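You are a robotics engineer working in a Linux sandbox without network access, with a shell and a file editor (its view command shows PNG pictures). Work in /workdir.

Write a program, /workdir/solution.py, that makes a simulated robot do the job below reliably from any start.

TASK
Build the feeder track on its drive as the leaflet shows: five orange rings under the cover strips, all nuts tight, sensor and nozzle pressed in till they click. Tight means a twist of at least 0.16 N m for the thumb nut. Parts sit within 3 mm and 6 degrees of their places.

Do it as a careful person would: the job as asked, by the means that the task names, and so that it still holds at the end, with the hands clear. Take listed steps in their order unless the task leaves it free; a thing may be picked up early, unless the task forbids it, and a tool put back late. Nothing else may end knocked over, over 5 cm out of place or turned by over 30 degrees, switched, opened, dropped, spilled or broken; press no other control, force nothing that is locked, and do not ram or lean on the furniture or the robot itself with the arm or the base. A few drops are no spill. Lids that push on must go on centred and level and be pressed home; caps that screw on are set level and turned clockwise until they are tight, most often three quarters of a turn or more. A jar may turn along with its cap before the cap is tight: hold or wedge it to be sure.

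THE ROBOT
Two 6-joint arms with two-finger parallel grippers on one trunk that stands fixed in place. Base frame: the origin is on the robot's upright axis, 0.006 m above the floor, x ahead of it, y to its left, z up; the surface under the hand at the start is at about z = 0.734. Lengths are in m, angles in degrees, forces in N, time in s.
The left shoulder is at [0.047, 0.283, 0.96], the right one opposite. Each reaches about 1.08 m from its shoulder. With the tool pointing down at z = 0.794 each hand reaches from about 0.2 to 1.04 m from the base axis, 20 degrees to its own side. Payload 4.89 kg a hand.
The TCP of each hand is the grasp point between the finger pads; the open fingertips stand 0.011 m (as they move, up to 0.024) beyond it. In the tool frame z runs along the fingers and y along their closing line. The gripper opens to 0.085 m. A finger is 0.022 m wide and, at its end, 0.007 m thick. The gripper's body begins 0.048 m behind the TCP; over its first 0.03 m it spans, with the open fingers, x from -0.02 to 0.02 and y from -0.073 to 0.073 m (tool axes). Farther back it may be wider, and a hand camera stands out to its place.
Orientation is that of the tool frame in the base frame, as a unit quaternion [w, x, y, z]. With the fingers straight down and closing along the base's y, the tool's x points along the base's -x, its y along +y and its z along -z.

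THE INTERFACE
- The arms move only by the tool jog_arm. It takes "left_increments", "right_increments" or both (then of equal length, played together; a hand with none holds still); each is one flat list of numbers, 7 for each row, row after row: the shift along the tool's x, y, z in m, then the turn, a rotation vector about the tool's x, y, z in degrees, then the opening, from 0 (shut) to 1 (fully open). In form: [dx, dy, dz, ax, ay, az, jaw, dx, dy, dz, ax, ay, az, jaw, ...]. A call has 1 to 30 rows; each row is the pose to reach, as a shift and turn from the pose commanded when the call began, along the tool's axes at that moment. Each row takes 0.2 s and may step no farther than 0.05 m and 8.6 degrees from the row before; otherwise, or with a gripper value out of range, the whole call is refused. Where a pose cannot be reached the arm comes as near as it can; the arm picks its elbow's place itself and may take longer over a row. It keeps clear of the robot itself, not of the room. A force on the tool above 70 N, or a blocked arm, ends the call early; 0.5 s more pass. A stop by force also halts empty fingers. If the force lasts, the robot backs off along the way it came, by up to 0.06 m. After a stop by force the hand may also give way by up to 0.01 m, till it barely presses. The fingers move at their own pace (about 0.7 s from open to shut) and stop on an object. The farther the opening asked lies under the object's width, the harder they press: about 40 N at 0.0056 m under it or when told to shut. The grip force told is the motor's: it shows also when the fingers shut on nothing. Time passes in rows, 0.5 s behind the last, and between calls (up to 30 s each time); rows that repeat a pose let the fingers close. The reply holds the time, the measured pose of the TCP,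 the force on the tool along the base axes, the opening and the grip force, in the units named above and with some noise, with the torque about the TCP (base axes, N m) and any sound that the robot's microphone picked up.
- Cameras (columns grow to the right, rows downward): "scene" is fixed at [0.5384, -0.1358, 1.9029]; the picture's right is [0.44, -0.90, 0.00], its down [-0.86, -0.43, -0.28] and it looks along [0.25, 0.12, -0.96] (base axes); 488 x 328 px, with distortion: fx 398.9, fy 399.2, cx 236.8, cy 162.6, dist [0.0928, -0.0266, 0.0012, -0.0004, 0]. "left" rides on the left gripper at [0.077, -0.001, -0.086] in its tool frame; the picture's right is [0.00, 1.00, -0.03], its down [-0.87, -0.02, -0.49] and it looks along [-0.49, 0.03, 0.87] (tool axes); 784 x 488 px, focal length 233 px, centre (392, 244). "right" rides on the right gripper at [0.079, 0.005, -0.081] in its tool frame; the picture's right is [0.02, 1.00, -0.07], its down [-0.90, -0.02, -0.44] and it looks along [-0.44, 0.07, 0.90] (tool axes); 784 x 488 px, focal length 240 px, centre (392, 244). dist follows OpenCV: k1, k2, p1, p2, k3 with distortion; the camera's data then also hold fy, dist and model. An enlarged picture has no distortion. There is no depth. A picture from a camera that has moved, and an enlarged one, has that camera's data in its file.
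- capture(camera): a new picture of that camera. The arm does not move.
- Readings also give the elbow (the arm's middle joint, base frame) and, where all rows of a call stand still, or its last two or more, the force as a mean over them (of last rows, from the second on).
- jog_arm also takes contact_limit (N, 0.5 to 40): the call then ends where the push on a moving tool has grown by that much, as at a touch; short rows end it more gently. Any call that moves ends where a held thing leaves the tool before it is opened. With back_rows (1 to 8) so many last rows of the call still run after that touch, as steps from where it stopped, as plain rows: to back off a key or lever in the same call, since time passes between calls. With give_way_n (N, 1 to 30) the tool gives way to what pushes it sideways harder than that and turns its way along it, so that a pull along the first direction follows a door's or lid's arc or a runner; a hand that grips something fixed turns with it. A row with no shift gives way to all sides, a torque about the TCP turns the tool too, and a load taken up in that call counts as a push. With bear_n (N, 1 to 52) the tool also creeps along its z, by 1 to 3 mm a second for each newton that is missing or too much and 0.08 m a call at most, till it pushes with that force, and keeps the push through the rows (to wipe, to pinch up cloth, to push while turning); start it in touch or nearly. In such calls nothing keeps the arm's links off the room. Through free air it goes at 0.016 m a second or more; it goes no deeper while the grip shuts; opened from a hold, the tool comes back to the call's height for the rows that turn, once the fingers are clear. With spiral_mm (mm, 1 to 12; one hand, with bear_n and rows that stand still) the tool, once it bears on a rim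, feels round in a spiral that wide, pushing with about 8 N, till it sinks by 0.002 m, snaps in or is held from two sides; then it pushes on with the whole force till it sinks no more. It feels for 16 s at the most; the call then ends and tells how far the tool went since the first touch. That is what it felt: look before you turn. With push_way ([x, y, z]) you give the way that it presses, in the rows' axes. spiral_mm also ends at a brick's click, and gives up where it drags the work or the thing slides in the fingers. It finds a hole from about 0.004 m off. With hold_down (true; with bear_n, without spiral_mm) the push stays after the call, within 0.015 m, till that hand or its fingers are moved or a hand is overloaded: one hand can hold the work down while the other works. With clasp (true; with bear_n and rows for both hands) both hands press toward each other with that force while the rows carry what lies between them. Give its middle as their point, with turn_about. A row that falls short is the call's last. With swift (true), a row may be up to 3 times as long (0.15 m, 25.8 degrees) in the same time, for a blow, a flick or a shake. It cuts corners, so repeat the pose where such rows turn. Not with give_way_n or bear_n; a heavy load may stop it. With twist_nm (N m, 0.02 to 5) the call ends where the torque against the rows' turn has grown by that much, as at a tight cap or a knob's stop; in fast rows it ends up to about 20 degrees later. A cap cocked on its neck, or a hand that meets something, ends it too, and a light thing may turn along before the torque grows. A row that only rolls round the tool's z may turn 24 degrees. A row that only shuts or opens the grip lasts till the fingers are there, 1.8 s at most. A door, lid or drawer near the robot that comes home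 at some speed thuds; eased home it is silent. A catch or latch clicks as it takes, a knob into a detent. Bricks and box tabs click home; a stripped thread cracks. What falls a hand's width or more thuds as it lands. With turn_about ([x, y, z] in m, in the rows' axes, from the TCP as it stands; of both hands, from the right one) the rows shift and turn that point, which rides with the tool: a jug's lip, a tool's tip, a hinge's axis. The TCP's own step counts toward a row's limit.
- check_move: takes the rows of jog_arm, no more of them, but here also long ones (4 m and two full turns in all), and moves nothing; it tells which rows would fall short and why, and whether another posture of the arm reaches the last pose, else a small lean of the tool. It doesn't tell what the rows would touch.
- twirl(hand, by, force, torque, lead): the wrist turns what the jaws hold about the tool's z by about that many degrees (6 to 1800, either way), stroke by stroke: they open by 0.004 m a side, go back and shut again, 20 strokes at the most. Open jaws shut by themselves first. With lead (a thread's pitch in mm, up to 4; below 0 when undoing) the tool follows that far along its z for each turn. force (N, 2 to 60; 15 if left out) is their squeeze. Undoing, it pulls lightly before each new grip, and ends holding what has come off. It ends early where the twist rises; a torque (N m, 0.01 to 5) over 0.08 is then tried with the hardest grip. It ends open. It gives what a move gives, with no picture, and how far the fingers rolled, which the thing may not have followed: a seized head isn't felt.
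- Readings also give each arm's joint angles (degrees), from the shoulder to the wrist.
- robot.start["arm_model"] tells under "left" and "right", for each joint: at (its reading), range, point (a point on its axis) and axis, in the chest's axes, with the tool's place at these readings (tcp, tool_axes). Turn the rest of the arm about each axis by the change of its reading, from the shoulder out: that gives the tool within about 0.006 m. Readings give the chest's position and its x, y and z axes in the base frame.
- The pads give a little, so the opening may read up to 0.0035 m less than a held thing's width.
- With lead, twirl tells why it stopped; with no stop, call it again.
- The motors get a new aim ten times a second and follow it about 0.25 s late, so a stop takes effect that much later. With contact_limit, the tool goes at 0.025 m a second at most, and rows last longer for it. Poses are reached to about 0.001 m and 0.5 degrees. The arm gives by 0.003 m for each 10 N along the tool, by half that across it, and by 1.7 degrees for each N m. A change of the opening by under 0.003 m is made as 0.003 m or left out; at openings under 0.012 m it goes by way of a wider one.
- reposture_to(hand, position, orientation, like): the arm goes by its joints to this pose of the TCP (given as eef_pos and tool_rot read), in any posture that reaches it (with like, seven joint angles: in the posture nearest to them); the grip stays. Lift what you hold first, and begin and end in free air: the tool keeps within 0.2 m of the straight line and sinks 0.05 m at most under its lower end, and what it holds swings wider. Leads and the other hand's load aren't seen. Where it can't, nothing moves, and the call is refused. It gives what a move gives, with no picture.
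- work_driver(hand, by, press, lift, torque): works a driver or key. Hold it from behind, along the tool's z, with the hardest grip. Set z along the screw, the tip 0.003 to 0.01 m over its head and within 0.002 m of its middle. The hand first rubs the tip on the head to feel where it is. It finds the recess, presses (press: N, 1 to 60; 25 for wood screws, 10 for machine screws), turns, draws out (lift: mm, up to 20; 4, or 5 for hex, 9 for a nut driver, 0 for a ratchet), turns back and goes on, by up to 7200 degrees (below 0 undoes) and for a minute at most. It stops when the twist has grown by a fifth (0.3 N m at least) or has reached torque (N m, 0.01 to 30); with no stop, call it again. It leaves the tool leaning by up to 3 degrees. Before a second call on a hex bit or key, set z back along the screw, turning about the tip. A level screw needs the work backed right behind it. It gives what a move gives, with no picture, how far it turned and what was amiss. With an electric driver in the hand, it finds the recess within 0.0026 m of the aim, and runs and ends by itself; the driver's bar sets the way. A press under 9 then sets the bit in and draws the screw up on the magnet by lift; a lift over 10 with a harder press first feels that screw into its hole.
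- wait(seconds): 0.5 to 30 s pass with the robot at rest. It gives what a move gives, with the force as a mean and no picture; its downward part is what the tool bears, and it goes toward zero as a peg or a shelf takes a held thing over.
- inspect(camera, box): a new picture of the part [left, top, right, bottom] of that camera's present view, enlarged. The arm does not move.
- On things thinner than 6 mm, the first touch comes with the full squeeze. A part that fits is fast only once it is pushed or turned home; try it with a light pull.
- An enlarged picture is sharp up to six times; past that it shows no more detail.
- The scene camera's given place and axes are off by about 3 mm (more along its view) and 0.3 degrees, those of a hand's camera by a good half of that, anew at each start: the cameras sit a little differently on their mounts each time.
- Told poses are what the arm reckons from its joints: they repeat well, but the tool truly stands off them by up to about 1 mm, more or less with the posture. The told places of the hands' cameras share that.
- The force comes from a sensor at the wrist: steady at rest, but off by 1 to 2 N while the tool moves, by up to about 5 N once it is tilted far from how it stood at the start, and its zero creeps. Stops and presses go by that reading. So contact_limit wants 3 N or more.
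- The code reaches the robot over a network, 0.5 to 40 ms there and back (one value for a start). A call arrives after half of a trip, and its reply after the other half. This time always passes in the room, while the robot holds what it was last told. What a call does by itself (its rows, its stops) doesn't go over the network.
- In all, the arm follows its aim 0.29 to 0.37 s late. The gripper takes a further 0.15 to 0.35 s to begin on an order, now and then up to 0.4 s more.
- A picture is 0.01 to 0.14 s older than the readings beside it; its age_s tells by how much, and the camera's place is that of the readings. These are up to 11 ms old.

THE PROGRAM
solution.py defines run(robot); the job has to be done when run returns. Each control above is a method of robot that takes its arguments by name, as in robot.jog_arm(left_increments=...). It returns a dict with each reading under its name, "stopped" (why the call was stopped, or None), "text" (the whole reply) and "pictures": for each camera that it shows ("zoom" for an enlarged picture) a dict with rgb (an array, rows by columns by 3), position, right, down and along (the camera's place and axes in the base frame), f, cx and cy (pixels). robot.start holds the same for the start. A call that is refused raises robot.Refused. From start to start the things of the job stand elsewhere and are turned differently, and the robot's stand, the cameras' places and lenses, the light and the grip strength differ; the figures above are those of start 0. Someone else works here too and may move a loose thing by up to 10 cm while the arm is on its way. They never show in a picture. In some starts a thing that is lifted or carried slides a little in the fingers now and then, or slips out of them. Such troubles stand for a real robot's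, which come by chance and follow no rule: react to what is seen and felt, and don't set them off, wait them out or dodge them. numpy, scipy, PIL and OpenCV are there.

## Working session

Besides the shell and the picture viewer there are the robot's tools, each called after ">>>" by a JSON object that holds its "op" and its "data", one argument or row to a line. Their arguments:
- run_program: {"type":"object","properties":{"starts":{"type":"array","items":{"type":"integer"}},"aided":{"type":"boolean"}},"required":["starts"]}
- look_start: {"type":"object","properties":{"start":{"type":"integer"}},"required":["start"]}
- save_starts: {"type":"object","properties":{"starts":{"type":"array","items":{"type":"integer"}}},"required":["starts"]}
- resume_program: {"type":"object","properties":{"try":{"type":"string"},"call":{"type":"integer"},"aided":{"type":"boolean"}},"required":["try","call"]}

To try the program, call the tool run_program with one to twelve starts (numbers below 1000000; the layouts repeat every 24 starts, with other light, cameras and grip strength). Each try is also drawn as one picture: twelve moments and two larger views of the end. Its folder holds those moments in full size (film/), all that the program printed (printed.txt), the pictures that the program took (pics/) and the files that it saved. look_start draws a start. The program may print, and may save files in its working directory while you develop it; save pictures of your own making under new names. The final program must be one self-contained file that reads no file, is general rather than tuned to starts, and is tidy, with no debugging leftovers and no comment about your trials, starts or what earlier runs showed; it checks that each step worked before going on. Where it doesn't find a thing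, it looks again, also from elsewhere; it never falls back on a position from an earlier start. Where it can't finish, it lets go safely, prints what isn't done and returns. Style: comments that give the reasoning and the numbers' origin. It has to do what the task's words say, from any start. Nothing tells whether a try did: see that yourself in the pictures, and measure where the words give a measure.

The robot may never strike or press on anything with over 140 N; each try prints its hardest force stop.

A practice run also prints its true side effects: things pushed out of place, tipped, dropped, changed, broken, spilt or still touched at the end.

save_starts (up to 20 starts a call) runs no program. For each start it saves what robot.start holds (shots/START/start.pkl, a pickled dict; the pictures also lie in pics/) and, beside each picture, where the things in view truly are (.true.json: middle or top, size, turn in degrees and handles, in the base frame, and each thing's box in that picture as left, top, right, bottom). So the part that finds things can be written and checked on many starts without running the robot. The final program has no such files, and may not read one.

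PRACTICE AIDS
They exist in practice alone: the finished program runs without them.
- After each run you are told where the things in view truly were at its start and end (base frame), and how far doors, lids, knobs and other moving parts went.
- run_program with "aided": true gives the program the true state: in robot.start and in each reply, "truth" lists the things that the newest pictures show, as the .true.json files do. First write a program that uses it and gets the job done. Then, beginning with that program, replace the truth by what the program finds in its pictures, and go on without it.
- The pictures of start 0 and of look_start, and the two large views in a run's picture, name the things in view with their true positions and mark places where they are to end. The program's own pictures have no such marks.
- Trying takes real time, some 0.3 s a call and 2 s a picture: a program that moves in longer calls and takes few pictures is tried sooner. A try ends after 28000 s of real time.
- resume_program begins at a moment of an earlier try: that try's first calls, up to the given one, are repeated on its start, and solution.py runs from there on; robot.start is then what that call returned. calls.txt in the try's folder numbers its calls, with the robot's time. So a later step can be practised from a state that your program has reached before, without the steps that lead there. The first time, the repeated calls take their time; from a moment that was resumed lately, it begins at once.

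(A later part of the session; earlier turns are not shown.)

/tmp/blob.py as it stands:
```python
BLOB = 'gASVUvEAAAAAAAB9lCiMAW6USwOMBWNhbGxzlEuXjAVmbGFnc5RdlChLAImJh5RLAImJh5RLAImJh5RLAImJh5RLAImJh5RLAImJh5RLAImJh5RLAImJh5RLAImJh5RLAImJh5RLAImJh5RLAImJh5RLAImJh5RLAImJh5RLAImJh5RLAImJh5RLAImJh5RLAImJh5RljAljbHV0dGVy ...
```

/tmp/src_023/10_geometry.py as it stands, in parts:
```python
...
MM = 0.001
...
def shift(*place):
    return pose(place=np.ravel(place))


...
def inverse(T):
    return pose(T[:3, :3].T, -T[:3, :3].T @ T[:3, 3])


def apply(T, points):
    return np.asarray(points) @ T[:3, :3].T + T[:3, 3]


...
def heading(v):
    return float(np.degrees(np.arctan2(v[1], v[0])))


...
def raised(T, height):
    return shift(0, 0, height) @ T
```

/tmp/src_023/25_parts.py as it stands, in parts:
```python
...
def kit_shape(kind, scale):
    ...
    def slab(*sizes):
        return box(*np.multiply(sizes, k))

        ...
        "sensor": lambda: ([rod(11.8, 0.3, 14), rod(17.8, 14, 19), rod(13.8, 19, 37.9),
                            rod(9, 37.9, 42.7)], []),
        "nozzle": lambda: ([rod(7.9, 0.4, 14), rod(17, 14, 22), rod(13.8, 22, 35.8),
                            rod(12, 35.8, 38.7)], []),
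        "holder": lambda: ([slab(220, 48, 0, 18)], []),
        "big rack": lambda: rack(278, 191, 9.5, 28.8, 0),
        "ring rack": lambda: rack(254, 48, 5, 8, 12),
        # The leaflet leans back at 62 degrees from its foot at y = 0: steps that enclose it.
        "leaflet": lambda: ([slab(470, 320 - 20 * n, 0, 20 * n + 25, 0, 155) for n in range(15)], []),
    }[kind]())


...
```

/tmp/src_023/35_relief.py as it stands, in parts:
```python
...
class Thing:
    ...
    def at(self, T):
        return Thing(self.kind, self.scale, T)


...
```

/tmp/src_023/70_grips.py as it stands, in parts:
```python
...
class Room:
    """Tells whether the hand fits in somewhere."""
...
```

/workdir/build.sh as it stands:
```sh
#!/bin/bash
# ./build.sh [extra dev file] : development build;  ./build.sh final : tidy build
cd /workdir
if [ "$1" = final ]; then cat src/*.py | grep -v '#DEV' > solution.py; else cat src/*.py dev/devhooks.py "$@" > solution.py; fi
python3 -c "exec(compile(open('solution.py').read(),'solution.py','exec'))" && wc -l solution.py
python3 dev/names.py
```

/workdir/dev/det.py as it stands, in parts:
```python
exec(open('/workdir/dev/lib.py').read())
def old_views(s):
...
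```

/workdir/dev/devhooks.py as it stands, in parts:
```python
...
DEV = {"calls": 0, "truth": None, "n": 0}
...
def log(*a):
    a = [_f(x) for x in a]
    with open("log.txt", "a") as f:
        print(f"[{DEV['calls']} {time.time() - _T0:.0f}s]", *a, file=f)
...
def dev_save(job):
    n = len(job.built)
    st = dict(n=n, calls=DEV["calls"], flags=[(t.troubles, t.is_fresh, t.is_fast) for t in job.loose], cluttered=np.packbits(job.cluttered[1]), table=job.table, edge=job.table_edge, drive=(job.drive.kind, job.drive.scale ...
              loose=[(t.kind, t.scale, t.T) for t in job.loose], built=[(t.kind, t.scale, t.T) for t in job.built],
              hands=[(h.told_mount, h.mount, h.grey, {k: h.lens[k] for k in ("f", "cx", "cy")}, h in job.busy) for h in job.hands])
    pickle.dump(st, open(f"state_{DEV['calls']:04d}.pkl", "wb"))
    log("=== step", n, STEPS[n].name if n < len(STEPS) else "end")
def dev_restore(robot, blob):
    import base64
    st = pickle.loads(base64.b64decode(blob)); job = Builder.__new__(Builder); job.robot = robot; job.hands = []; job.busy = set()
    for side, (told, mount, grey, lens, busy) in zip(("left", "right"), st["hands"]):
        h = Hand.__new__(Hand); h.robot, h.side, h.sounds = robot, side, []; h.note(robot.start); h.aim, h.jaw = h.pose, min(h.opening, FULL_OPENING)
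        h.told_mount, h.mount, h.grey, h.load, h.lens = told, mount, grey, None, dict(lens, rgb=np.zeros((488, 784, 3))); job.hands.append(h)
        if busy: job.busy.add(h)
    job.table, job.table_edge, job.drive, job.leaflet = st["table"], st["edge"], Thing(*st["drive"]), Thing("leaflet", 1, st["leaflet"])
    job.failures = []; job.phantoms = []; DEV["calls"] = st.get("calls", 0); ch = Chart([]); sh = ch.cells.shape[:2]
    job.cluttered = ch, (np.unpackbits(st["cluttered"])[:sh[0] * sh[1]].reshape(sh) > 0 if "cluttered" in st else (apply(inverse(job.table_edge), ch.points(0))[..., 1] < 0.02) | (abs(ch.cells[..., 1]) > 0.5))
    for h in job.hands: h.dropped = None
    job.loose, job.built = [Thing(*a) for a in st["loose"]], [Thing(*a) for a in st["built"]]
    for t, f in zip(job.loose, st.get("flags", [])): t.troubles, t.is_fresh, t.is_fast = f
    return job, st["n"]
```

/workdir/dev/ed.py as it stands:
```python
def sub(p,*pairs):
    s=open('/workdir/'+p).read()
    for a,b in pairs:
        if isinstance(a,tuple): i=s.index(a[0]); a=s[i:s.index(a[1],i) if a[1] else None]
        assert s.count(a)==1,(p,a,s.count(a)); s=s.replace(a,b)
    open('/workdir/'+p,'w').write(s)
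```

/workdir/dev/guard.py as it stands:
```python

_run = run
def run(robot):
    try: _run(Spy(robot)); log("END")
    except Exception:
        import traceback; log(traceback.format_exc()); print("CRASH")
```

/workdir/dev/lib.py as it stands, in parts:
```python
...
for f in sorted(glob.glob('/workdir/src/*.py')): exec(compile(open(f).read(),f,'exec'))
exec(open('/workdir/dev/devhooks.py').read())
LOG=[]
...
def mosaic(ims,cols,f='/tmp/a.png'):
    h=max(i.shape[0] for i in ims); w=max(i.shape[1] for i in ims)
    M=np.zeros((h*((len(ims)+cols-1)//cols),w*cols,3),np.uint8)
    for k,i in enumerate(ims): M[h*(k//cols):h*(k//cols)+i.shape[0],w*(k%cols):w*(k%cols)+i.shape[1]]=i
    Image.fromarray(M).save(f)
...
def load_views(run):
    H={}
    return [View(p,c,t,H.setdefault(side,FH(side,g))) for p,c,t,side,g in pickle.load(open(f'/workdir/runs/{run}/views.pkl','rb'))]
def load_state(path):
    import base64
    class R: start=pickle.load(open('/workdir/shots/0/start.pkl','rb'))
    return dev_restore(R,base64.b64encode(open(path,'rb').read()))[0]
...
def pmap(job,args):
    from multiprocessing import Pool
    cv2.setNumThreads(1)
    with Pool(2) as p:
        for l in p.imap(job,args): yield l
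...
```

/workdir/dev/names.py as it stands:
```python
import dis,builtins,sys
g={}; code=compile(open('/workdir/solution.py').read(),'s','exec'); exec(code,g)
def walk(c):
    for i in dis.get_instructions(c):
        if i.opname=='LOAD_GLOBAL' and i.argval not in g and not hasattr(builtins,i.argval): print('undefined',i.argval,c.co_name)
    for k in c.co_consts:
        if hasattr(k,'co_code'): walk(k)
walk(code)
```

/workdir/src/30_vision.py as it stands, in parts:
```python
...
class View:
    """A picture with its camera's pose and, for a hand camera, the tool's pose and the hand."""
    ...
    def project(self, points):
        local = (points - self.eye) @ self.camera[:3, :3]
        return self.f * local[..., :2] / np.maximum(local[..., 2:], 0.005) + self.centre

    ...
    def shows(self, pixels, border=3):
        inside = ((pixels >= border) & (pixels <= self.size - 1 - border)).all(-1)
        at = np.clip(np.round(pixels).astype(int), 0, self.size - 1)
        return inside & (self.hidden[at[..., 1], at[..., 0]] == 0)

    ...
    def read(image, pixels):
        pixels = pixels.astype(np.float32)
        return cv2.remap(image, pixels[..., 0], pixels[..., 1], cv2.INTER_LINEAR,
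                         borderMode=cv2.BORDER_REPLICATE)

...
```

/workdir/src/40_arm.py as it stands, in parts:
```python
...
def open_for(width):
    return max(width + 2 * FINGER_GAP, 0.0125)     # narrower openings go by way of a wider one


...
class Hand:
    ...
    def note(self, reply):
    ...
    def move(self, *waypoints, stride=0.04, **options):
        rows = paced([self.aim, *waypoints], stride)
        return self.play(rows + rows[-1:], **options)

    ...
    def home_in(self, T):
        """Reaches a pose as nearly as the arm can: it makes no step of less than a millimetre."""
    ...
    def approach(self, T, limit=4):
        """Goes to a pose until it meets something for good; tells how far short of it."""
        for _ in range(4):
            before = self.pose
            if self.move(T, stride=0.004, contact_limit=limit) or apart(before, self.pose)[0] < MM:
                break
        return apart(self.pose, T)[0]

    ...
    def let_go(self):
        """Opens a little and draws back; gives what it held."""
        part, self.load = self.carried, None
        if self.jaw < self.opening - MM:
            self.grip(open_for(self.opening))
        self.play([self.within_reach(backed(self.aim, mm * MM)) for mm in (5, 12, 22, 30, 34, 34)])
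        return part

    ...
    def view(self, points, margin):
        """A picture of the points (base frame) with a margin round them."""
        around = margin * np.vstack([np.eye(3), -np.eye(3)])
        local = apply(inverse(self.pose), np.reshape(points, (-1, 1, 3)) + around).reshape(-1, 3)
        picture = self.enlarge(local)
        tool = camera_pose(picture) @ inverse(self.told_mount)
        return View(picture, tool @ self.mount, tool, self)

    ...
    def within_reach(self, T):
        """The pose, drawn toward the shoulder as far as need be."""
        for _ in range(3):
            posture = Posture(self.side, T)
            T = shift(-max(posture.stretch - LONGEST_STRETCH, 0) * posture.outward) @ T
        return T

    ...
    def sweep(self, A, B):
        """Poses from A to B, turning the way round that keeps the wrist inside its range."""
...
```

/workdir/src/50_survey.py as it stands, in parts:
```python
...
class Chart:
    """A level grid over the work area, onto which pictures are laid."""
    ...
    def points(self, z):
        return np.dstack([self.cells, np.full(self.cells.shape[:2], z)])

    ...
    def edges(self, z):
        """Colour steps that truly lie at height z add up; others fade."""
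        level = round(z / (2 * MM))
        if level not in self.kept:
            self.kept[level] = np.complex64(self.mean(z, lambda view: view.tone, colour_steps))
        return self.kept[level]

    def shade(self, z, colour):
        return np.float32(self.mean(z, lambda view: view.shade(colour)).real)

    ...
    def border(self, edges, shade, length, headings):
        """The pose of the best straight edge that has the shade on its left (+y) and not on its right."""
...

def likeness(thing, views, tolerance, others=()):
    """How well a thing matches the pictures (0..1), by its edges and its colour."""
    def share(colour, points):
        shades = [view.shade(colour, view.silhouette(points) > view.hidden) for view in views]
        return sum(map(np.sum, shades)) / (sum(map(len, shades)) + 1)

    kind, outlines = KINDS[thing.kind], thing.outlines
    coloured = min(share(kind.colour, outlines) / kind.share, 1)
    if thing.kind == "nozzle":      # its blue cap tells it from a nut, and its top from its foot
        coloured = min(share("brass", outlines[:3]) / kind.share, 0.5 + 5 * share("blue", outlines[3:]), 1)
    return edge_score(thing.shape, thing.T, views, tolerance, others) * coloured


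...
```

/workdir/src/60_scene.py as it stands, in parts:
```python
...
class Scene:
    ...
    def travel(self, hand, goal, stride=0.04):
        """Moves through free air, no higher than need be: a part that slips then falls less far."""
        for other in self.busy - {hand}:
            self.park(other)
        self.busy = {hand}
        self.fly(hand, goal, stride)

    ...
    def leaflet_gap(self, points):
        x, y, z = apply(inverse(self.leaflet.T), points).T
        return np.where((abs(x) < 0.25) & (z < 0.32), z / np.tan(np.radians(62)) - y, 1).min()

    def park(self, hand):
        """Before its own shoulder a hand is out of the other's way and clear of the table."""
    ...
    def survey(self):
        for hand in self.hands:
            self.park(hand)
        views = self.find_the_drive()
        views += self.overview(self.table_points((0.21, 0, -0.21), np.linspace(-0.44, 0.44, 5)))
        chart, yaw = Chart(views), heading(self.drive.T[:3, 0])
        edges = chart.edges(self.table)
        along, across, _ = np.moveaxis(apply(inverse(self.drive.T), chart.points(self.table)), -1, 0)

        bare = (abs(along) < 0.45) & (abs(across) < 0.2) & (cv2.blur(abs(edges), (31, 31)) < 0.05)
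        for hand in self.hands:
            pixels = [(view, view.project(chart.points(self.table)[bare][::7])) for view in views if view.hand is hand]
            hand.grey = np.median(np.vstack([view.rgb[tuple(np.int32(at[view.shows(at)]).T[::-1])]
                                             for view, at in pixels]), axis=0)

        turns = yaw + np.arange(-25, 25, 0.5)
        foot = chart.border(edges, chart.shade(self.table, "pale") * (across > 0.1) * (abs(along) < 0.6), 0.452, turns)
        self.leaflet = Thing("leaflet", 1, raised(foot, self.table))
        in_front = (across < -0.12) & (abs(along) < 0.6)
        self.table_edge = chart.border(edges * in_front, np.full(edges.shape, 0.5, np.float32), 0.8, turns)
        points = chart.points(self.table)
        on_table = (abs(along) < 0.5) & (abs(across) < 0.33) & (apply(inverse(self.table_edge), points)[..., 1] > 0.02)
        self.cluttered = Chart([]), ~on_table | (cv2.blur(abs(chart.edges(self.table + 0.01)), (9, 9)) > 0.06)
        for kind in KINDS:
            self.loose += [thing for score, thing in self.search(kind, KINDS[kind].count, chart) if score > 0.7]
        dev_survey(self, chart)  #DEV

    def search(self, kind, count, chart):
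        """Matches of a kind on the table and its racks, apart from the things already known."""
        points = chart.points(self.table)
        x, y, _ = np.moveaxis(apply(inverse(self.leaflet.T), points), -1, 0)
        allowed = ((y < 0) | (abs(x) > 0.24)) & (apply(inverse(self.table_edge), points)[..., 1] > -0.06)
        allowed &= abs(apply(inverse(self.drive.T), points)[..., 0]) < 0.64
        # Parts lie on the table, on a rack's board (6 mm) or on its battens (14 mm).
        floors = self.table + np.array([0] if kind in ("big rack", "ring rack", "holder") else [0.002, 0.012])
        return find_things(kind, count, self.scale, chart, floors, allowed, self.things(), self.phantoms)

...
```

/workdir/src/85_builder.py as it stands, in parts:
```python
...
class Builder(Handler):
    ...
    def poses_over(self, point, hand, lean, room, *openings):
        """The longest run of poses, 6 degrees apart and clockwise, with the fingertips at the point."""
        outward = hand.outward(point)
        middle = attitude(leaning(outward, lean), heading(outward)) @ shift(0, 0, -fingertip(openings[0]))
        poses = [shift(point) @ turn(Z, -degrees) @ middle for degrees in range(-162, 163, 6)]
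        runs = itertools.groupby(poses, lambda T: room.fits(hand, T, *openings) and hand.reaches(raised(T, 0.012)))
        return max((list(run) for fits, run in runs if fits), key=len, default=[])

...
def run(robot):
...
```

View /tmp/a.png

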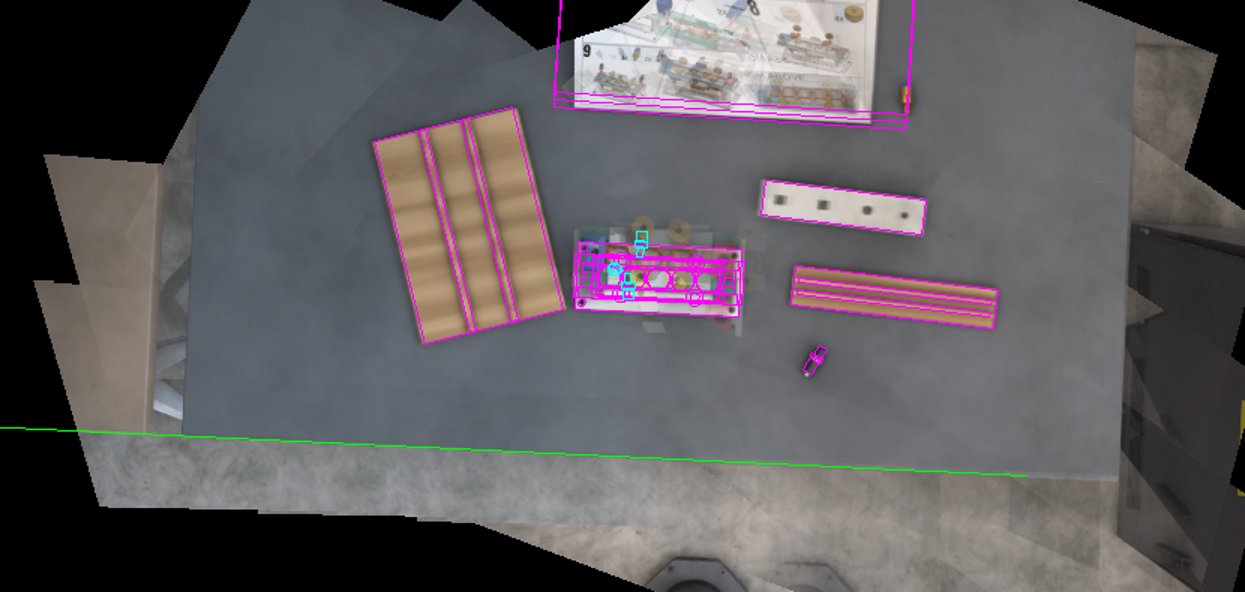

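```bash
cd /workdir && cat dev/det.py; cat > /tmp/t.py <<'E'
exec(open('/workdir/dev/lib.py').read())
def job(run):
    views=load_views(run); st=sorted(glob.glob(f'/workdir/runs/{run}/state_*.pkl'))
    sc=load_state(st[0] if st else f'/workdir/data/state_{run.split("start")[1]}.pkl')
    # rectify the sheet on its 62 degree plane
    u,v=np.meshgrid(np.arange(-.3,.3,.0015),np.arange(.36,-.03,-.0015))
    P=apply(sc.leaflet.T,np.dstack([u,np.where(v>0,v*np.cos(np.radians(62)),v),np.maximum(v,0)*np.sin(np.radians(62))]))
    tot=np.zeros(P.shape); w=np.zeros(P.shape[:2])+1e-6
    for vw in views:
        px=vw.project(P); ok=vw.shows(px)*np.linalg.norm(P-vw.eye,axis=-1)**-8; tot+=ok[...,None]*vw.read(vw.rgb,px); w+=ok
    im=np.uint8(tot/w[...,None])
    for x in (-.226,.226): cv2.line(im,(int((x+.3)/.0015),200),(int((x+.3)/.0015),260),(255,0,255))
    cv2.putText(im,f'{run} {sc.scale}',(5,15),0,.5,(255,255,0))
    return im
runs=[f'022_start{s}' for s in range(48,60)]+['026_start35','026_start28','008_start24','008_start25']
runs=[r if os.path.exists(f'/workdir/runs/{r}/views.pkl') and (glob.glob(f'/workdir/runs/{r}/state_*') or r[:3]=='008') else r.replace('022','023') if os.path.exists(f'/workdir/runs/{r}'.replace('022','023')) else r.replace('022','026') for r in runs]
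mosaic(list(pmap(job,runs)),4)
E
python3 /tmp/t.py
```

```text
exec(open('/workdir/dev/lib.py').read())
def old_views(s):
    st,out=pickle.load(open(f'/workdir/data/survey_{s}.pkl','rb')); V=[]
    for side in ('left','right'):
        M=inverse(toolpose(st,side))@campose(st['pictures'][side]); h=FH(side)
        Mt=true_mount([o[2] for o in out if o[:2]==('finger',side)],M)
        for n,sd,p in out:
            if sd==side and n=='survey':
                tool=campose(p)@inverse(M); V.append(View(p,tool@Mt,tool,h))
                if h.grey is None: h.grey=np.median(V[-1].rgb[::4,::4],axis=(0,1))
    return V
class Off(Scene):
    def __init__(s,views): s.views=views; s.hands=list({v.hand for v in views}); s.table=.75; s.loose=[]; s.built=[]; s.drive=s.leaflet=None; s.phantoms=[]; s.failures=[]
    def park(s,h): pass
    def overview(s,p,*a): v,s.views=s.views,[]; return v
def job(a):
    LOG.clear(); t0=time.time(); os.makedirs(f'/tmp/det/{a}',exist_ok=True); os.chdir(f'/tmp/det/{a}')
    s=int(a.split('start')[-1]); sc=Off(load_views(a) if 'start' in a else old_views(s)); sc.survey()
    pickle.dump(dict(n=0,cluttered=np.packbits(sc.cluttered[1]),table=sc.table,edge=sc.table_edge,drive=('drive',sc.scale,sc.drive.T),leaflet=sc.leaflet.T,loose=[(t.kind,t.scale,t.T) for t in sc.loose],built=[],hands=pickle.load(open('/workdir/runs/010_start1/state_00.pkl','rb'))['hands']),open(f'/workdir/data/state_{a}.pkl','wb'))
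    bad=[]
    if os.path.exists(f'/workdir/shots/{s}'):
      for t in truth_of(s):
        if t['name'] in KN:
            d=min([(np.linalg.norm(x.middle-t['centre']),angle(x.T[:3,2],Z)) for x in sc.loose if x.kind==KN[t['name']]],default=(9,0))
            if d[0]>0.005 or abs(d[1]-t['tilt'])>15: bad.append(f"{KN[t['name']]}:{d[0]*1000:.0f}mm/{d[1]:.0f}")
    return f'{a} {time.time()-t0:.0f}s '+' '.join(l[6:].replace(' ','').replace('0.','.') for l in LOG if l.startswith('found'))+' BAD '+str(bad)
if __name__=='__main__':
    for l in pmap(job,sys.argv[1:]): print(l,flush=True)multiprocessing.pool.RemoteTraceback: 
"""
Traceback (most recent call last):
  File "/tmp/t.py", line 3, in job
    views=load_views(run); st=sorted(glob.glob(f'/workdir/runs/{run}/state_*.pkl'))
  File "<string>", line 30, in load_views
FileNotFoundError: [Errno 2] No such file or directory: '/workdir/runs/008_start24/views.pkl'
"""

The above exception was the direct cause of the following exception:

Traceback (most recent call last):
  File "/tmp/t.py", line 17, in <module>
    mosaic(list(pmap(job,runs)),4)
           ~~~~^^^^^^^^^^^^^^^^
  File "<string>", line 55, in pmap
FileNotFoundError: [Errno 2] No such file or directory: '/workdir/runs/008_start24/views.pkl'
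```

View /tmp/a.png

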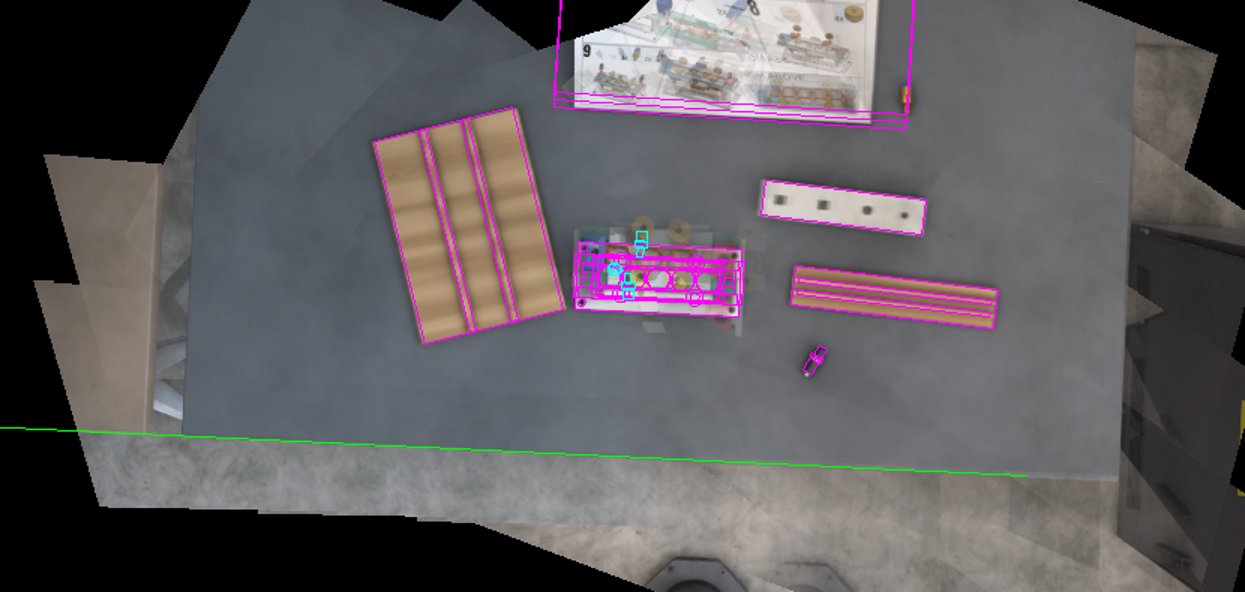

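```bash
cd /workdir && sed -i "s/,'008_start24','008_start25'//" /tmp/t.py && python3 /tmp/t.py 2>&1 | tail -1
```

```text
(no output)
```

View /tmp/a.png

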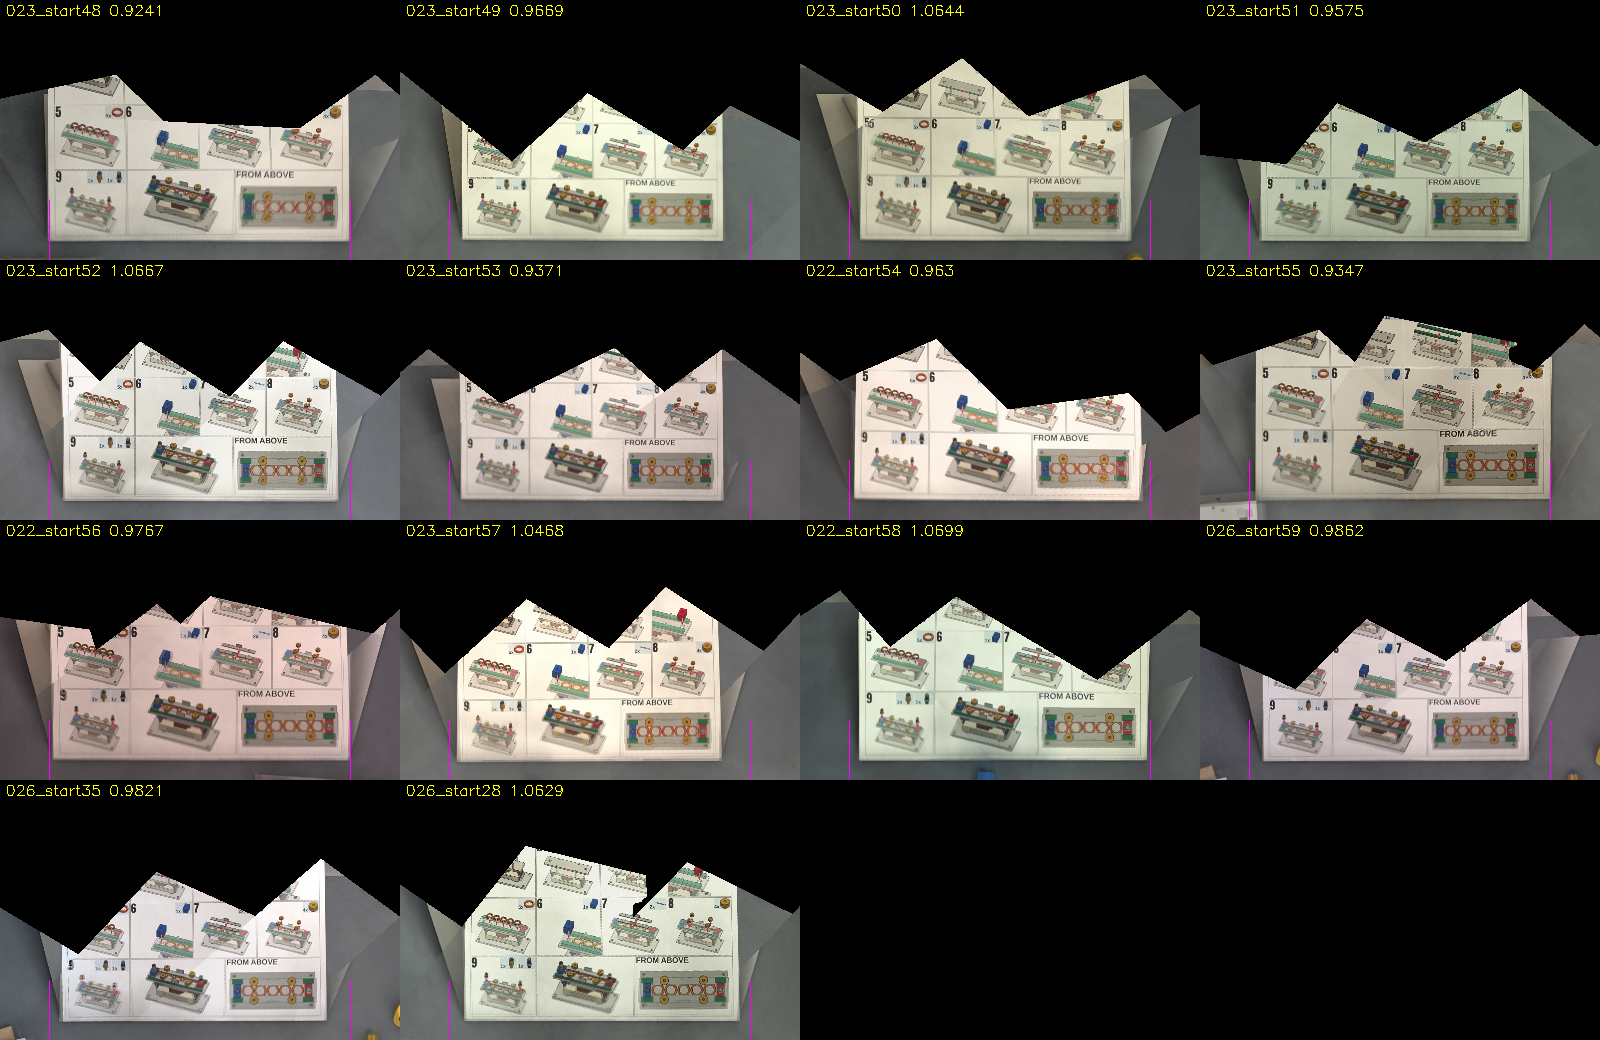

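```bash
cd /workdir && python3 - <<'E'
exec(open('/workdir/dev/ed.py').read())
sub('src/60_scene.py',
('''        foot = chart.border(edges, chart.shade(self.table, "pale") * (across > 0.1) * (abs(along) < 0.6), 0.452, turns)
        self.leaflet = Thing("leaflet", 1, raised(foot, self.table))
''','''        self.leaflet = find_leaflet(chart, self.table, (across > 0.1) & (abs(along) < 0.6), turns)
'''),
('''        x, y, z = apply(inverse(self.leaflet.T), points).T
        return np.where((abs(x) < 0.25) & (z < 0.32), z / np.tan(np.radians(62)) - y, 1).min()
''','''        x, y, z = apply(inverse(self.leaflet.T), points).T
        side, _, top = self.leaflet.shape.high + 0.02
        return np.where((abs(x) < side) & (z < top), z / np.tan(np.radians(62)) - y, 1).min()
'''),
('''        allowed = ((y < 0) | (abs(x) > 0.24)) & (apply(inverse(self.table_edge), points)[..., 1] > -0.06)
''','''        allowed = (y < 0.005) | (abs(x) > self.leaflet.shape.high[0] - 0.005)
        allowed &= apply(inverse(self.table_edge), points)[..., 1] > -0.06
'''))
sub('src/25_parts.py',
('slab(470, 320 - 20 * n, 0, 20 * n + 25, 0, 155) for n in range(15)','slab(426, 300 - 20 * n, 0, 20 * n + 25, 0, 146) for n in range(14)'))
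sub('src/50_survey.py',
('''def likeness(''','''def find_leaflet(chart, table, allowed, headings):
    """The leaflet, by the white margin along its foot, which is about 420 mm long."""
    pale = chart.shade(table, "pale") * allowed
    foot = chart.border(chart.edges(table), pale, 0.42, headings)
    xs = np.arange(-0.28, 0.28, chart.cell)
    cells = (apply(foot, np.outer(xs, X) + 0.004 * Y)[:, :2] - chart.low) / chart.cell
    whiteness = np.cumsum(View.read(pale, cells[None])[0] - 0.4)
    left, right = xs[whiteness[xs < -0.16].argmin()], xs[xs > 0.16][whiteness[xs > 0.16].argmax()]
    log("leaflet", left, right)  #DEV
    return Thing("leaflet", round((right - left) / 0.42, 3), foot @ shift((left + right) / 2, 0, table))


def likeness('''))
sub('dev/devhooks.py',('leaflet=job.leaflet.T,','leaflet=job.leaflet.T, lscale=job.leaflet.scale,'),('Thing("leaflet", 1, st["leaflet"])','Thing("leaflet", st.get("lscale", 1.08), st["leaflet"])'))
sub('dev/det.py',('leaflet=sc.leaflet.T,','leaflet=sc.leaflet.T,lscale=sc.leaflet.scale,'))
E
cat > /tmp/t2.py <<'E'
exec(open('/workdir/dev/lib.py').read())
def job(run):
    views=load_views(run); sc=load_state(sorted(glob.glob(f'/workdir/runs/{run}/state_*.pkl'))[0]); LOG.clear()
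    chart=Chart(views); along, across, _ = np.moveaxis(apply(inverse(sc.drive.T), chart.points(sc.table)), -1, 0)
    l=find_leaflet(chart,sc.table,(across > 0.1) & (abs(along) < 0.6),heading(sc.drive.T[:3,0])+np.arange(-25,25,.5))
    return f'{run[-2:]} {l.scale} {LOG[-1]} {np.round(l.T[:2,3],3)};'
print(*pmap(job,[r[14:] for r in sorted(glob.glob('/workdir/runs/02[36]_*'))]+['022_start56']))
E
python3 /tmp/t2.py; dev/lg 026_start35 478 580 | cut -c1-110 | awk 'NR<28 || NR>30'
```

```text
48 1.076 leaflet -0.232 0.22 [1.031 0.005]; 49 0.933 leaflet -0.202 0.19 [ 1.036 -0.089]; 50 0.976 leaflet -0.208 0.202 [1.001 0.117]; 51 0.967 leaflet -0.204 0.202 [ 1.11  -0.142]; 52 0.981 leaflet -0.21 0.202 [ 1.001 -0.179]; 53 0.943 leaflet -0.198 0.198 [ 1.055 -0.033]; 55 1.048 leaflet -0.23 0.21 [ 1.028 -0.053]; 57 0.948 leaflet -0.204 0.194 [ 1.016 -0.178]; 28 0.986 leaflet -0.21 0.204 [ 1.002 -0.18 ]; 35 0.952 leaflet -0.198 0.202 [ 1.067 -0.134]; 51 0.971 leaflet -0.206 0.202 [ 1.111 -0.141]; 52 0.986 leaflet -0.21 0.204 [ 1.002 -0.18 ]; 54 1.024 leaflet -0.22 0.21 [1.077 0.197]; 55 1.043 leaflet -0.228 0.21 [ 1.028 -0.053]; 58 1.029 leaflet -0.216 0.216 [1.057 0.146]; 59 0.952 leaflet -0.198 0.202 [ 1.068 -0.136]; 56 1.071 leaflet -0.222 0.228 [0.99  0.212];
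478  gripped 0.0002 0.0216 0.0212 [0.1 -0.5 0.1] [0.05 -0.07 0.15][-0.15 0. -0.03]
483  track 0.7698 [-0.51 0.13 0.67][-0. 0. -0.35]
483  AIM ERROR [-0.7417 -2.2825 0. ]
485  load 0.7891 0.7891 [0.24 -0.02 0.05] [-0.1 -0.9 0. ] err [-0.2 0.1 0.4] tilt 0
488  down 7.714 [0. 0. 1.4] True
489  down 7.714 [0.1 0.1 1.5] True
490  spiral stopped in row 2 (right hand): it sank and bears again, or is held from two sides; the commanded p
490  lowered 4.214 [0.87 2. ] [-0.3 -0.8 1. ]
492  === step 13 thumb nut 2
496  examine nut [0.8755] [0.8 2. 0.1] tilt 1.1 err [0. 0.8 0.6] tilt 0
496  misfit 0.0947 4.3625 0.0
496  stroke 168 right 14
501  stroke 0.05 [2.6 2. 1.9] None
505  stroke 0.08 [1.7 1.9 2.6] None
509  stroke 0.06 [2.3 2.1 1.7] None
513  stroke 0.04 [1.1 0.6 2.7] None
517  stroke 0.04 [-1.7 1.2 2.3] None
521  stroke 0.07 [2.1 2. 2.2] None
525  stroke 0.1 [2.2 1.3 2.5] None
529  proof False 55.8423 0.05
530  after 0.04 None
534  proof False 56.0715 0.05
535  after 0.04 None
539  proof False 55.7342 0.04
540  after 0.04 None
542  TROUBLE the nut does not get tight
543  === step 13 thumb nut 2
554  stroke 0.07 [3.2 1.3 2.6] None
558  stroke 0.08 [4.2 2. 2.2] None
562  stroke 0.08 [3.8 0.9 2.9] None
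566  stroke 0.06 [2.4 1.6 1.9] None
570  stroke 0.19 [2.5 0.3 1.4] None
574  proof True 0.695 -0.22
575  after 0.22 None
577  === step 13 thumb nut 2
```

```bash
cd /workdir && dev/lg 026_start52 0 2000 "plan|DROP|SLID" | grep -B1 -E "DROP|SLID" | grep -v '^--' | sed -E 's/ \((left|right) hand\): the held thing left.*//' | cut -c1-110
```

```text
128  plan right True 0.0009 0.0 0.0025
135  DROP stopped in row 6
232  plan right True 2.6009 0.0 0.0025
239  DROP stopped in row 5
385  plan right True 12.2903 3.0 2.9997
392  DROP stopped in row 7
600  plan right True 0.2615 0.0 0.0025
607  DROP stopped in row 1
620  plan right True 0.2615 0.0 0.0025
627  DROP stopped in row 6
640  plan left True 21.6832 31.0 19.9976
651  DROP stopped in row 8
754  plan right False 145.3031 60.0 30.0
763  DROP stopped in row 10
946  plan right True 62.7494 53.0 39.9979
954  DROP stopped in row 7
967  plan right True 68.8049 53.6965 39.9982
975  DROP stopped in row 6
1029  plan right True 62.8726 54.0 39.9977
1041  load SLID 0.7775 0.7565 [-4.3 0.03 1.03] [0. 5.3 -0. ] err [2.1 -3.4 -1.8] tilt 0
```

```bash
cd /workdir && cat > dev/nuts.py <<'E'
import sys,re,glob
import numpy as np
for d in sorted(sum((glob.glob(f'/workdir/runs/{a}_*') for a in sys.argv[1:]),[])):
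    out=[]; s=[]
    g=[float(x) for x in re.findall(r'finger_force: ([\d.]+)',open(d+'/replies.txt').read())]
    for l in open(d+'/log.txt'):
        w=l.split()
        if len(w)>3 and w[2]=='stroke':
            if w[4] in('left','right'): lean=w[5]; s=[]
            else: s.append(float(w[3]))
        if len(w)>3 and w[2]=='proof': p=f'{w[3][0]}{float(w[4]):.0f}'
        if len(w)>3 and w[2]=='after': out.append(f'L{lean} n{len(s)} {max(s[:-1],default=0):.2f}/{s[-1]:.2f} {p} {float(w[3]):.2f}'.replace('0.','.'))
    if out: print(d[-11:].replace('_start',' '),'grip',np.median([x for x in g if x>15]),' | '.join(out))
E
python3 dev/nuts.py 023 026; dev/rp 026_start35 568 576
```

```text
023 48 grip 42.7 L0 n7 .03/.14 T2 .14 | L0 n7 .03/.17 T1 .18 | L0 n7 .03/.20 T1 .20 | L0 n7 .04/.18 T9 .18
023 49 grip 42.8 L0 n7 .03/.17 T8 .18 | L0 n7 .02/.26 T7 .22 | L0 n7 .02/.17 T2 .14 | L0 n7 .04/.23 T1 .19
023 50 grip 39.7 L0 n7 .03/.19 T0 .26 | L0 n7 .03/.20 T1 .19 | L0 n7 .03/.18 T0 .22 | L0 n7 .04/.16 T2 .24
023 53 grip 47.7 L0 n7 .04/.19 T1 .20 | L0 n7 .03/.14 T1 .15 | L0 n7 .04/.18 T2 .20 | L0 n7 .05/.28 T5 .23
023 57 grip 38.8 L0 n7 .03/.26 T2 .18 | L8 n13 .03/.19 T0 .29 | L0 n7 .03/.28 T2 .29 | L0 n7 .06/.16 T0 .20
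026 28 grip 40.6 L0 n7 .03/.31 T6 .27 | L0 n7 .06/.25 T1 .28 | L0 n7 .04/.28 T1 .24 | L0 n7 .02/.21 T1 .23
026 35 grip 38.8 L0 n7 .03/.23 T1 .17 | L14 n7 .08/.10 F56 .04 | L14 n7 .08/.10 F56 .04 | L14 n7 .08/.10 F56 .04 | L14 n5 .08/.19 T1 .22 | L0 n7 .03/.27 F56 .11 | L0 n7 .03/.27 T1 .26 | L0 n7 .05/.20 T1 .18
026 51 grip 37.7 L0 n6 .05/.22 T0 .23 | L0 n6 .02/.19 T1 .18 | L0 n6 .03/.25 T1 .23 | L0 n6 .04/.23 T10 .20
026 52 grip 46.6 L0 n7 .03/.24 T5 .22 | L0 n7 .03/.23 T1 .21 | L0 n7 .03/.28 T0 .19 | L0 n7 .03/.23 T3 .26
026 54 grip 42.7 L8 n17 .06/.24 T1 .27 | L0 n8 .04/.28 T0 .25 | L0 n8 .03/.26 T1 .19 | L0 n8 .04/.25 T0 .18
026 55 grip 43.7 L0 n6 .04/.19 T1 .21 | L0 n6 .02/.16 T2 .15 | L0 n6 .03/.25 T1 .18 | L0 n6 .03/.21 T1 .19
026 58 grip 43.7 L0 n7 .03/.25 T0 .25 | L0 n7 .03/.24 T0 .17 | L0 n7 .05/.21 T0 .25 | L0 n7 .03/.25 T0 .24
026 59 grip 43.7 L0 n7 .03/.17 T1 .25 | L14 n13 .08/.13 T0 .12 | L0 n7 .04/.22 T0 .26 | L0 n7 .04/.17 T0 .21
568 {} | 1268.7; right: [0.8735,-0.0068,0.8684]; q: [-0.072,0.807,-0.578,-0.099]; F: [-1.2,-0.3,0.1]; M: [0.03,-0.18,-0.04]; w: 0.0283; g: 0.0
569 {} | 1270.4; right: [0.8738,-0.0068,0.8683]; q: [-0.072,0.807,-0.578,-0.099]; F: [-0.2,0.2,-0.2]; M: [0.0,-0.21,-0.04]; w: 0.0216; g: 38.6
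570 {'twist_nm': 0.35} | 1278.7; right: [0.8683,0.0038,0.8675]; q: [0.11,0.442,0.889,-0.054]; F: [2.5,0.3,1.4]; M: [0.02,0.09,0.15]; w: 0.0216; g: 37.8
571 {} | 1280.2; right: [0.868,0.0035,0.867]; q: [0.111,0.443,0.888,-0.053]; F: [0.4,-0.6,-0.7]; M: [0.07,0.04,-0.01]; w: 0.0283; g: 0.1
572 {} | 1286.6; right: [0.8738,-0.0071,0.8685]; q: [-0.07,0.808,-0.577,-0.101]; F: [-0.8,-0.1,-0.2]; M: [0.02,-0.13,-0.03]; w: 0.0283; g: 0.1
573 {} | 1288.3; right: [0.874,-0.007,0.8686]; q: [-0.071,0.807,-0.577,-0.1]; F: [0.0,0.1,-0.2]; M: [-0.05,-0.04,-0.03]; w: 0.0216; g: 38.9
574 {'twist_nm': np.float64(0.184)} | 1289.4; right: [0.8739,-0.007,0.8685]; q: [-0.073,0.804,-0.582,-0.1]; F: [-1.0,0.3,0.8]; M: [0.02,-0.13,-0.25]; w: 0.0216; g: 38.6; stopped in row 3: the torque grew by the amount asked
575 {'twist_nm': 0.51} | 1295.9; right: [0.8683,-0.0066,0.8672]; q: [0.108,-0.449,0.885,0.056]; F: [0.1,-1.0,-0.7]; M: [0.1,0.0,0.19]; w: 0.0216; g: 38.8
576 {} | 1297.4; right: [0.8683,-0.0066,0.8672]; q: [0.108,-0.445,0.887,0.055]; F: [0.0,-0.7,-0.8]; M: [0.13,-0.04,0.0]; w: 0.0283; g: 0.0
```

```bash
cd /workdir && grep -l twirl runs/*/replies.txt; grep -h twirl runs/*/replies.txt | sed -E 's/(left|right)_(eef_pos|tool_rot)[^;]*;//g' | cut -c1-620 | head -8; cat dev/t_nut.py
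```

```text
runs/018_start1/replies.txt
387 twirl {'hand': 'right', 'by': 1800, 'force': 15, 'torque': 0.22, 'lead': 1.25} | time: 764.1;   right_contact_force: [-0.4, 0.0, -0.5]; right_mean force: [-0.34, -0.05, -0.25]; right_moment: [0.01, -0.06, -0.03]; right_grip_width: 0.0319; right_finger_force: 0.1; fingers rolled: 1030.0; strokes: 7
388 twirl {'hand': 'right', 'by': 1800, 'force': 15, 'torque': 0.22, 'lead': 1.25} | time: 827.0;   right_contact_force: [-0.1, 0.3, -0.2]; right_mean force: [0.04, 0.22, -0.24]; right_moment: [-0.03, -0.02, -0.01]; right_grip_width: 0.0319; right_finger_force: 0.0; fingers rolled: 900.0; strokes: 6
389 twirl {'hand': 'right', 'by': 1800, 'force': 15, 'torque': 0.22, 'lead': 1.25} | time: 861.4;   right_contact_force: [-0.3, 0.4, -0.2]; right_mean force: [-0.2, 0.19, -0.11]; right_moment: [-0.02, -0.04, -0.02]; right_grip_width: 0.0319; right_finger_force: 0.1; fingers rolled: 202.0; strokes: 4; stopped: the twist at the wrist rose to the torque asked for

def run(robot):
    job, n = dev_restore(Spy(robot), BLOB); h = job.hands[1]; h.jaw = 0
    T0 = h.pose
    def nut(tr):
        tr = tr["things"] if isinstance(tr, dict) else tr
        return [(t["centre"][2], t["yaw"], {k: v for k, v in t.items() if k not in ("name", "centre", "size", "yaw", "box", "camera")}) for t in tr or [] if t["name"] == "thumb nut" and t["centre"][2] > 0.8][:1]
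    def tell(tag):
        e = inverse(T0) @ h.pose
        log(tag, round(e[2, 3] / MM, 1), round(rotation_vector(e)[2], 1), h.force, h.moment[2], nut(h.reply.get("truth")), h.reply["text"].split("]]")[-1][:100].replace("\n", " "))
    h.view(apply(h.pose, [0, 0, 0.02]), 0.025); log(nut(DEV["truth"]))
    h.grip(0.028)
    h.play([h.aim @ turn(Z, -20 * k) for k in range(1, 5)]); tell("back")
    z = h.pose[2, 3]
    for stroke in range(12):
        h.grip(0)
        done = h.play([raised(h.aim, -min(k, 3) * 0.5 * MM) @ turn(Z, 8 * k) for k in range(1, 24)], twist_nm=0.08); tell("turn")
        if not done: break
        A = raised(T0, h.pose[2, 3] - z)
        h.grip(0.028)
        h.play([A @ turn(Z, 100 - 20 * k) for k in (0, 1, 2, 3, 4, 5, 6, 7, 8, 9, 9)])
    h.view(apply(h.pose, [0, 0, 0.02]), 0.025); log(nut(DEV["truth"]))
    for lim in (0.15, 0.2, 0.25, 0.3, 0.35, 0.45, 0.6):
        h.grip(0.028); h.move(h.aim @ turn(Z, -10)); h.grip(0); tell("shut")
        h.play([h.aim @ turn(Z, 1.5 * k) for k in range(1, 21)], twist_nm=max(lim - h.moment[2], 0.03)); tell(lim)
    h.view(apply(h.pose, [0, 0, 0.02]), 0.025); log(nut(DEV["truth"]))
    h.let_go()
```

```bash
cd /workdir && cat runs/019_start1/log.txt | cut -c1-130 | tail -22; grep "=== step 16" runs/023_start48/log.txt | head -1; cat > dev/t_nut2.py <<'E'

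def run(robot):
    job, n = dev_restore(robot, BLOB)
    def truth(p):
        tr = DEV["truth"]; tr = tr["things"] if isinstance(tr, dict) else tr
        return [(t["centre"][2], t["yaw"]) for t in tr or [] if t["name"] == "thumb nut" and np.linalg.norm(p - t["centre"]) < 0.01]
    for b in [b for b in job.built if b.kind == "nut"]:
        job.built.remove(b); nut = b.at(job.drive.T @ b.T); job.loose.append(nut); seat = nut.T
        width, room = nut.shape.size[0], Room(job, nut)
        stroke, h = max(((job.poses_over(apply(seat, Z * 4.5 * MM), h, 0, room, width, open_for(width) + 2 * MM), h) for h in job.hands), key=lambda o: len(o[0]))
        T = stroke[len(stroke) // 2]; h.jaw = open_for(width)
        job.travel(h, h.within_reach(raised(T, 0.035)))
        def see(tag): h.view(nut.middle, 0.03); log(tag, truth(nut.middle))
        see("before")
        if truth(nut.middle):
            h.home_in(h.within_reach(raised(T, 0.024))); h.approach(T)
            for torque in (0.16, 0.2, 0.25, 0.3, 0.4):
                h.note(robot.twirl(hand=h.side, by=120, torque=torque, lead=0.8)); h.aim = h.pose
                log(torque, h.reply["text"].split("fingers rolled")[-1].replace("\n", "; ")[:150]); see("   ")
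                h.move(*h.sweep(h.aim, T))
            h.let_go()
        job.loose.remove(nut); job.built.append(b)
E
S=$(grep "=== step 16" runs/023_start48/log.txt | head -1 | sed -E 's/\[([0-9]+).*/\1/'); echo "BLOB = '$(base64 -w0 runs/023_start48/state_0$S.pkl)'" > /tmp/blob.py; ./build.sh /tmp/blob.py dev/t_nut2.py dev/guard.py
```

```text
[415 53s] turn 5.6 104.2 [-1.2 -0.5  2.1] 0.01 [[0.839, -87.0, {'tilt': 0, 'foot_top_z': [0.831, 0.847]}]] 
[419 62s] turn 6.5 104.1 [-1.6  2.5  1.9] -0.01 [[0.839, 89.0, {'tilt': 0, 'foot_top_z': [0.83, 0.847]}]] 
[423 71s] turn 7.2 104.1 [-1.3 -0.7  2.4] 0.0 [[0.838, -95.0, {'tilt': 0, 'foot_top_z': [0.83, 0.847]}]] 
[427 82s] turn 8.4 103.9 [-0.9 -0.7  2.6] 0.0 [[0.838, 82.0, {'tilt': 0, 'foot_top_z': [0.83, 0.846]}]] 
[431 91s] turn 9.6 104.1 [-0.5  0.4  2.4] 0.01 [[0.838, -102.0, {'tilt': 0, 'foot_top_z': [0.829, 0.846]}]] 
[435 100s] turn 10.3 0.3 [0.6 1.3 0.5] -0.08 [[0.837, 177.0, {'tilt': 0, 'foot_top_z': [0.829, 0.846]}]]  stopped in row 11 (right
[436 101s] [[0.837, 177.0, {'tilt': 0, 'foot_top_z': [0.829, 0.846]}]]
[439 107s] shut 10.2 -10.0 [-0.8  0.5 -0.6] 0.01 [[0.837, 177.0, {'tilt': 0, 'foot_top_z': [0.829, 0.846]}]] 
[440 126s] 0.15 10.3 8.6 [ 0.5  1.1 -0.1] -0.12 [[0.837, 159.0, {'tilt': 0, 'foot_top_z': [0.829, 0.846]}]]  stopped in row 14 (ri
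[443 132s] shut 10.2 -1.7 [-0.9  0.2  0. ] -0.03 [[0.837, 159.0, {'tilt': 0, 'foot_top_z': [0.829, 0.846]}]] 
[444 149s] 0.2 10.3 10.8 [-0.9  0.2  0. ] -0.15 [[0.837, 147.0, {'tilt': 0, 'foot_top_z': [0.829, 0.846]}]]  stopped in row 10 (ri
[447 155s] shut 10.1 0.6 [-1.2 -1.1  0.1] -0.05 [[0.837, 147.0, {'tilt': 0, 'foot_top_z': [0.829, 0.846]}]] 
[448 172s] 0.25 10.2 19.0 [-0.5 -0.1 -0.4] -0.25 [[0.837, 141.0, {'tilt': 0, 'foot_top_z': [0.829, 0.846]}]]  stopped in row 15 (r
[451 178s] shut 10.1 8.7 [-0.4 -0.8  0.2] -0.06 [[0.837, 141.0, {'tilt': 0, 'foot_top_z': [0.829, 0.846]}]] 
[452 200s] 0.3 10.1 38.0 [-0.1  0.1 -0.3] 0.17 [[0.837, 137.0, {'tilt': 0, 'foot_top_z': [0.829, 0.846]}]] 
[455 206s] shut 10.1 28.6 [0.6 0.5 0.1] 0.01 [[0.837, 137.0, {'tilt': 0, 'foot_top_z': [0.829, 0.846]}]] 
[456 225s] 0.35 10.4 58.3 [-0.4 -0.6 -0.4] 0.15 [[0.837, 134.0, {'tilt': 0, 'foot_top_z': [0.829, 0.846]}]] 
[459 231s] shut 10.4 48.6 [ 0.6  0.  -0.4] 0.05 [[0.837, 134.0, {'tilt': 0, 'foot_top_z': [0.829, 0.846]}]] 
[460 254s] 0.45 10.5 78.2 [-0.9 -0.2 -0.4] 0.15 [[0.837, 131.0, {'tilt': 0, 'foot_top_z': [0.829, 0.846]}]] 
[463 263s] shut 10.0 68.5 [ 2.5  0.9 -0.5] -0.01 [[0.837, 131.0, {'tilt': 0, 'foot_top_z': [0.829, 0.846]}]] 
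[464 281s] 0.6 10.5 98.0 [ 3.2  0.  -0.5] 0.19 [[0.837, 129.0, {'tilt': 0, 'foot_top_z': [0.829, 0.846]}]] 
[465 282s] [[0.837, 129.0, {'tilt': 0, 'foot_top_z': [0.829, 0.846]}]]
[815 1831s] === step 16 nozzle
2325 solution.py
```

>>> {"op": "resume_program", "data": {
  "try": "023_start48",
  "call": 815,
  "aided": true
}}

```text
start 48: the simulator could not run this start; take another
```

```bash
cd /workdir && R=$(ls -d runs/*_start48 | tail -1); echo $R; cut -c1-170 $R/log.txt
```

```text
runs/024_start48
[156 162s] === step 3 stop block
[162 172s] examine stop [0.9181] [ 1.2 -0.4 -0.9] tilt 0.7 err [0.4 0.1 0.6] tilt 0
[162 173s] plan right True 3.5231 3.0 2.9978
[165 177s] hover 0.8801 err [-0.5  0.4  1. ] tilt 0
[168 180s] gripped 0.0006 0.0297 0.0293 [1.3 0.4 0.3] [-0.51 -0.07 -0.5 ][-0.12 -0.01  0.04]
[173 189s] track 0.7505 [ 0.09 -0.25 -0.08][-0.   -0.    0.01]
[175 191s] load 0.8309 0.8309 [-0.21  0.02  0.11] [ 0.3 -0.2 -0.1] err [-0.4 -0.3  0.2] tilt 0
[181 201s]   down 8.6519 [0.2 1.1 1.2] True
[182 203s]   down 7.9519 [1.1 0.9 0. ] True
[183 206s]   down 0.3519 [-0.2  0.5  2.6] False
[184 208s]   down 0.3519 [ 0.2  0.1 -0.1] True
[184 208s] lowered 0.3519 [0.06 0.14] [ 0.5 -0.2 -0.4]
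[186 210s] === step 3 stop block
[190 214s] examine stop [0.9041] [-0.2 -0.4  0.2] tilt 0.1 err [-0.4  0.2  0.3] tilt 0
[190 214s] misfit 0.2866 0.1104 0.0377
[193 218s] END
```

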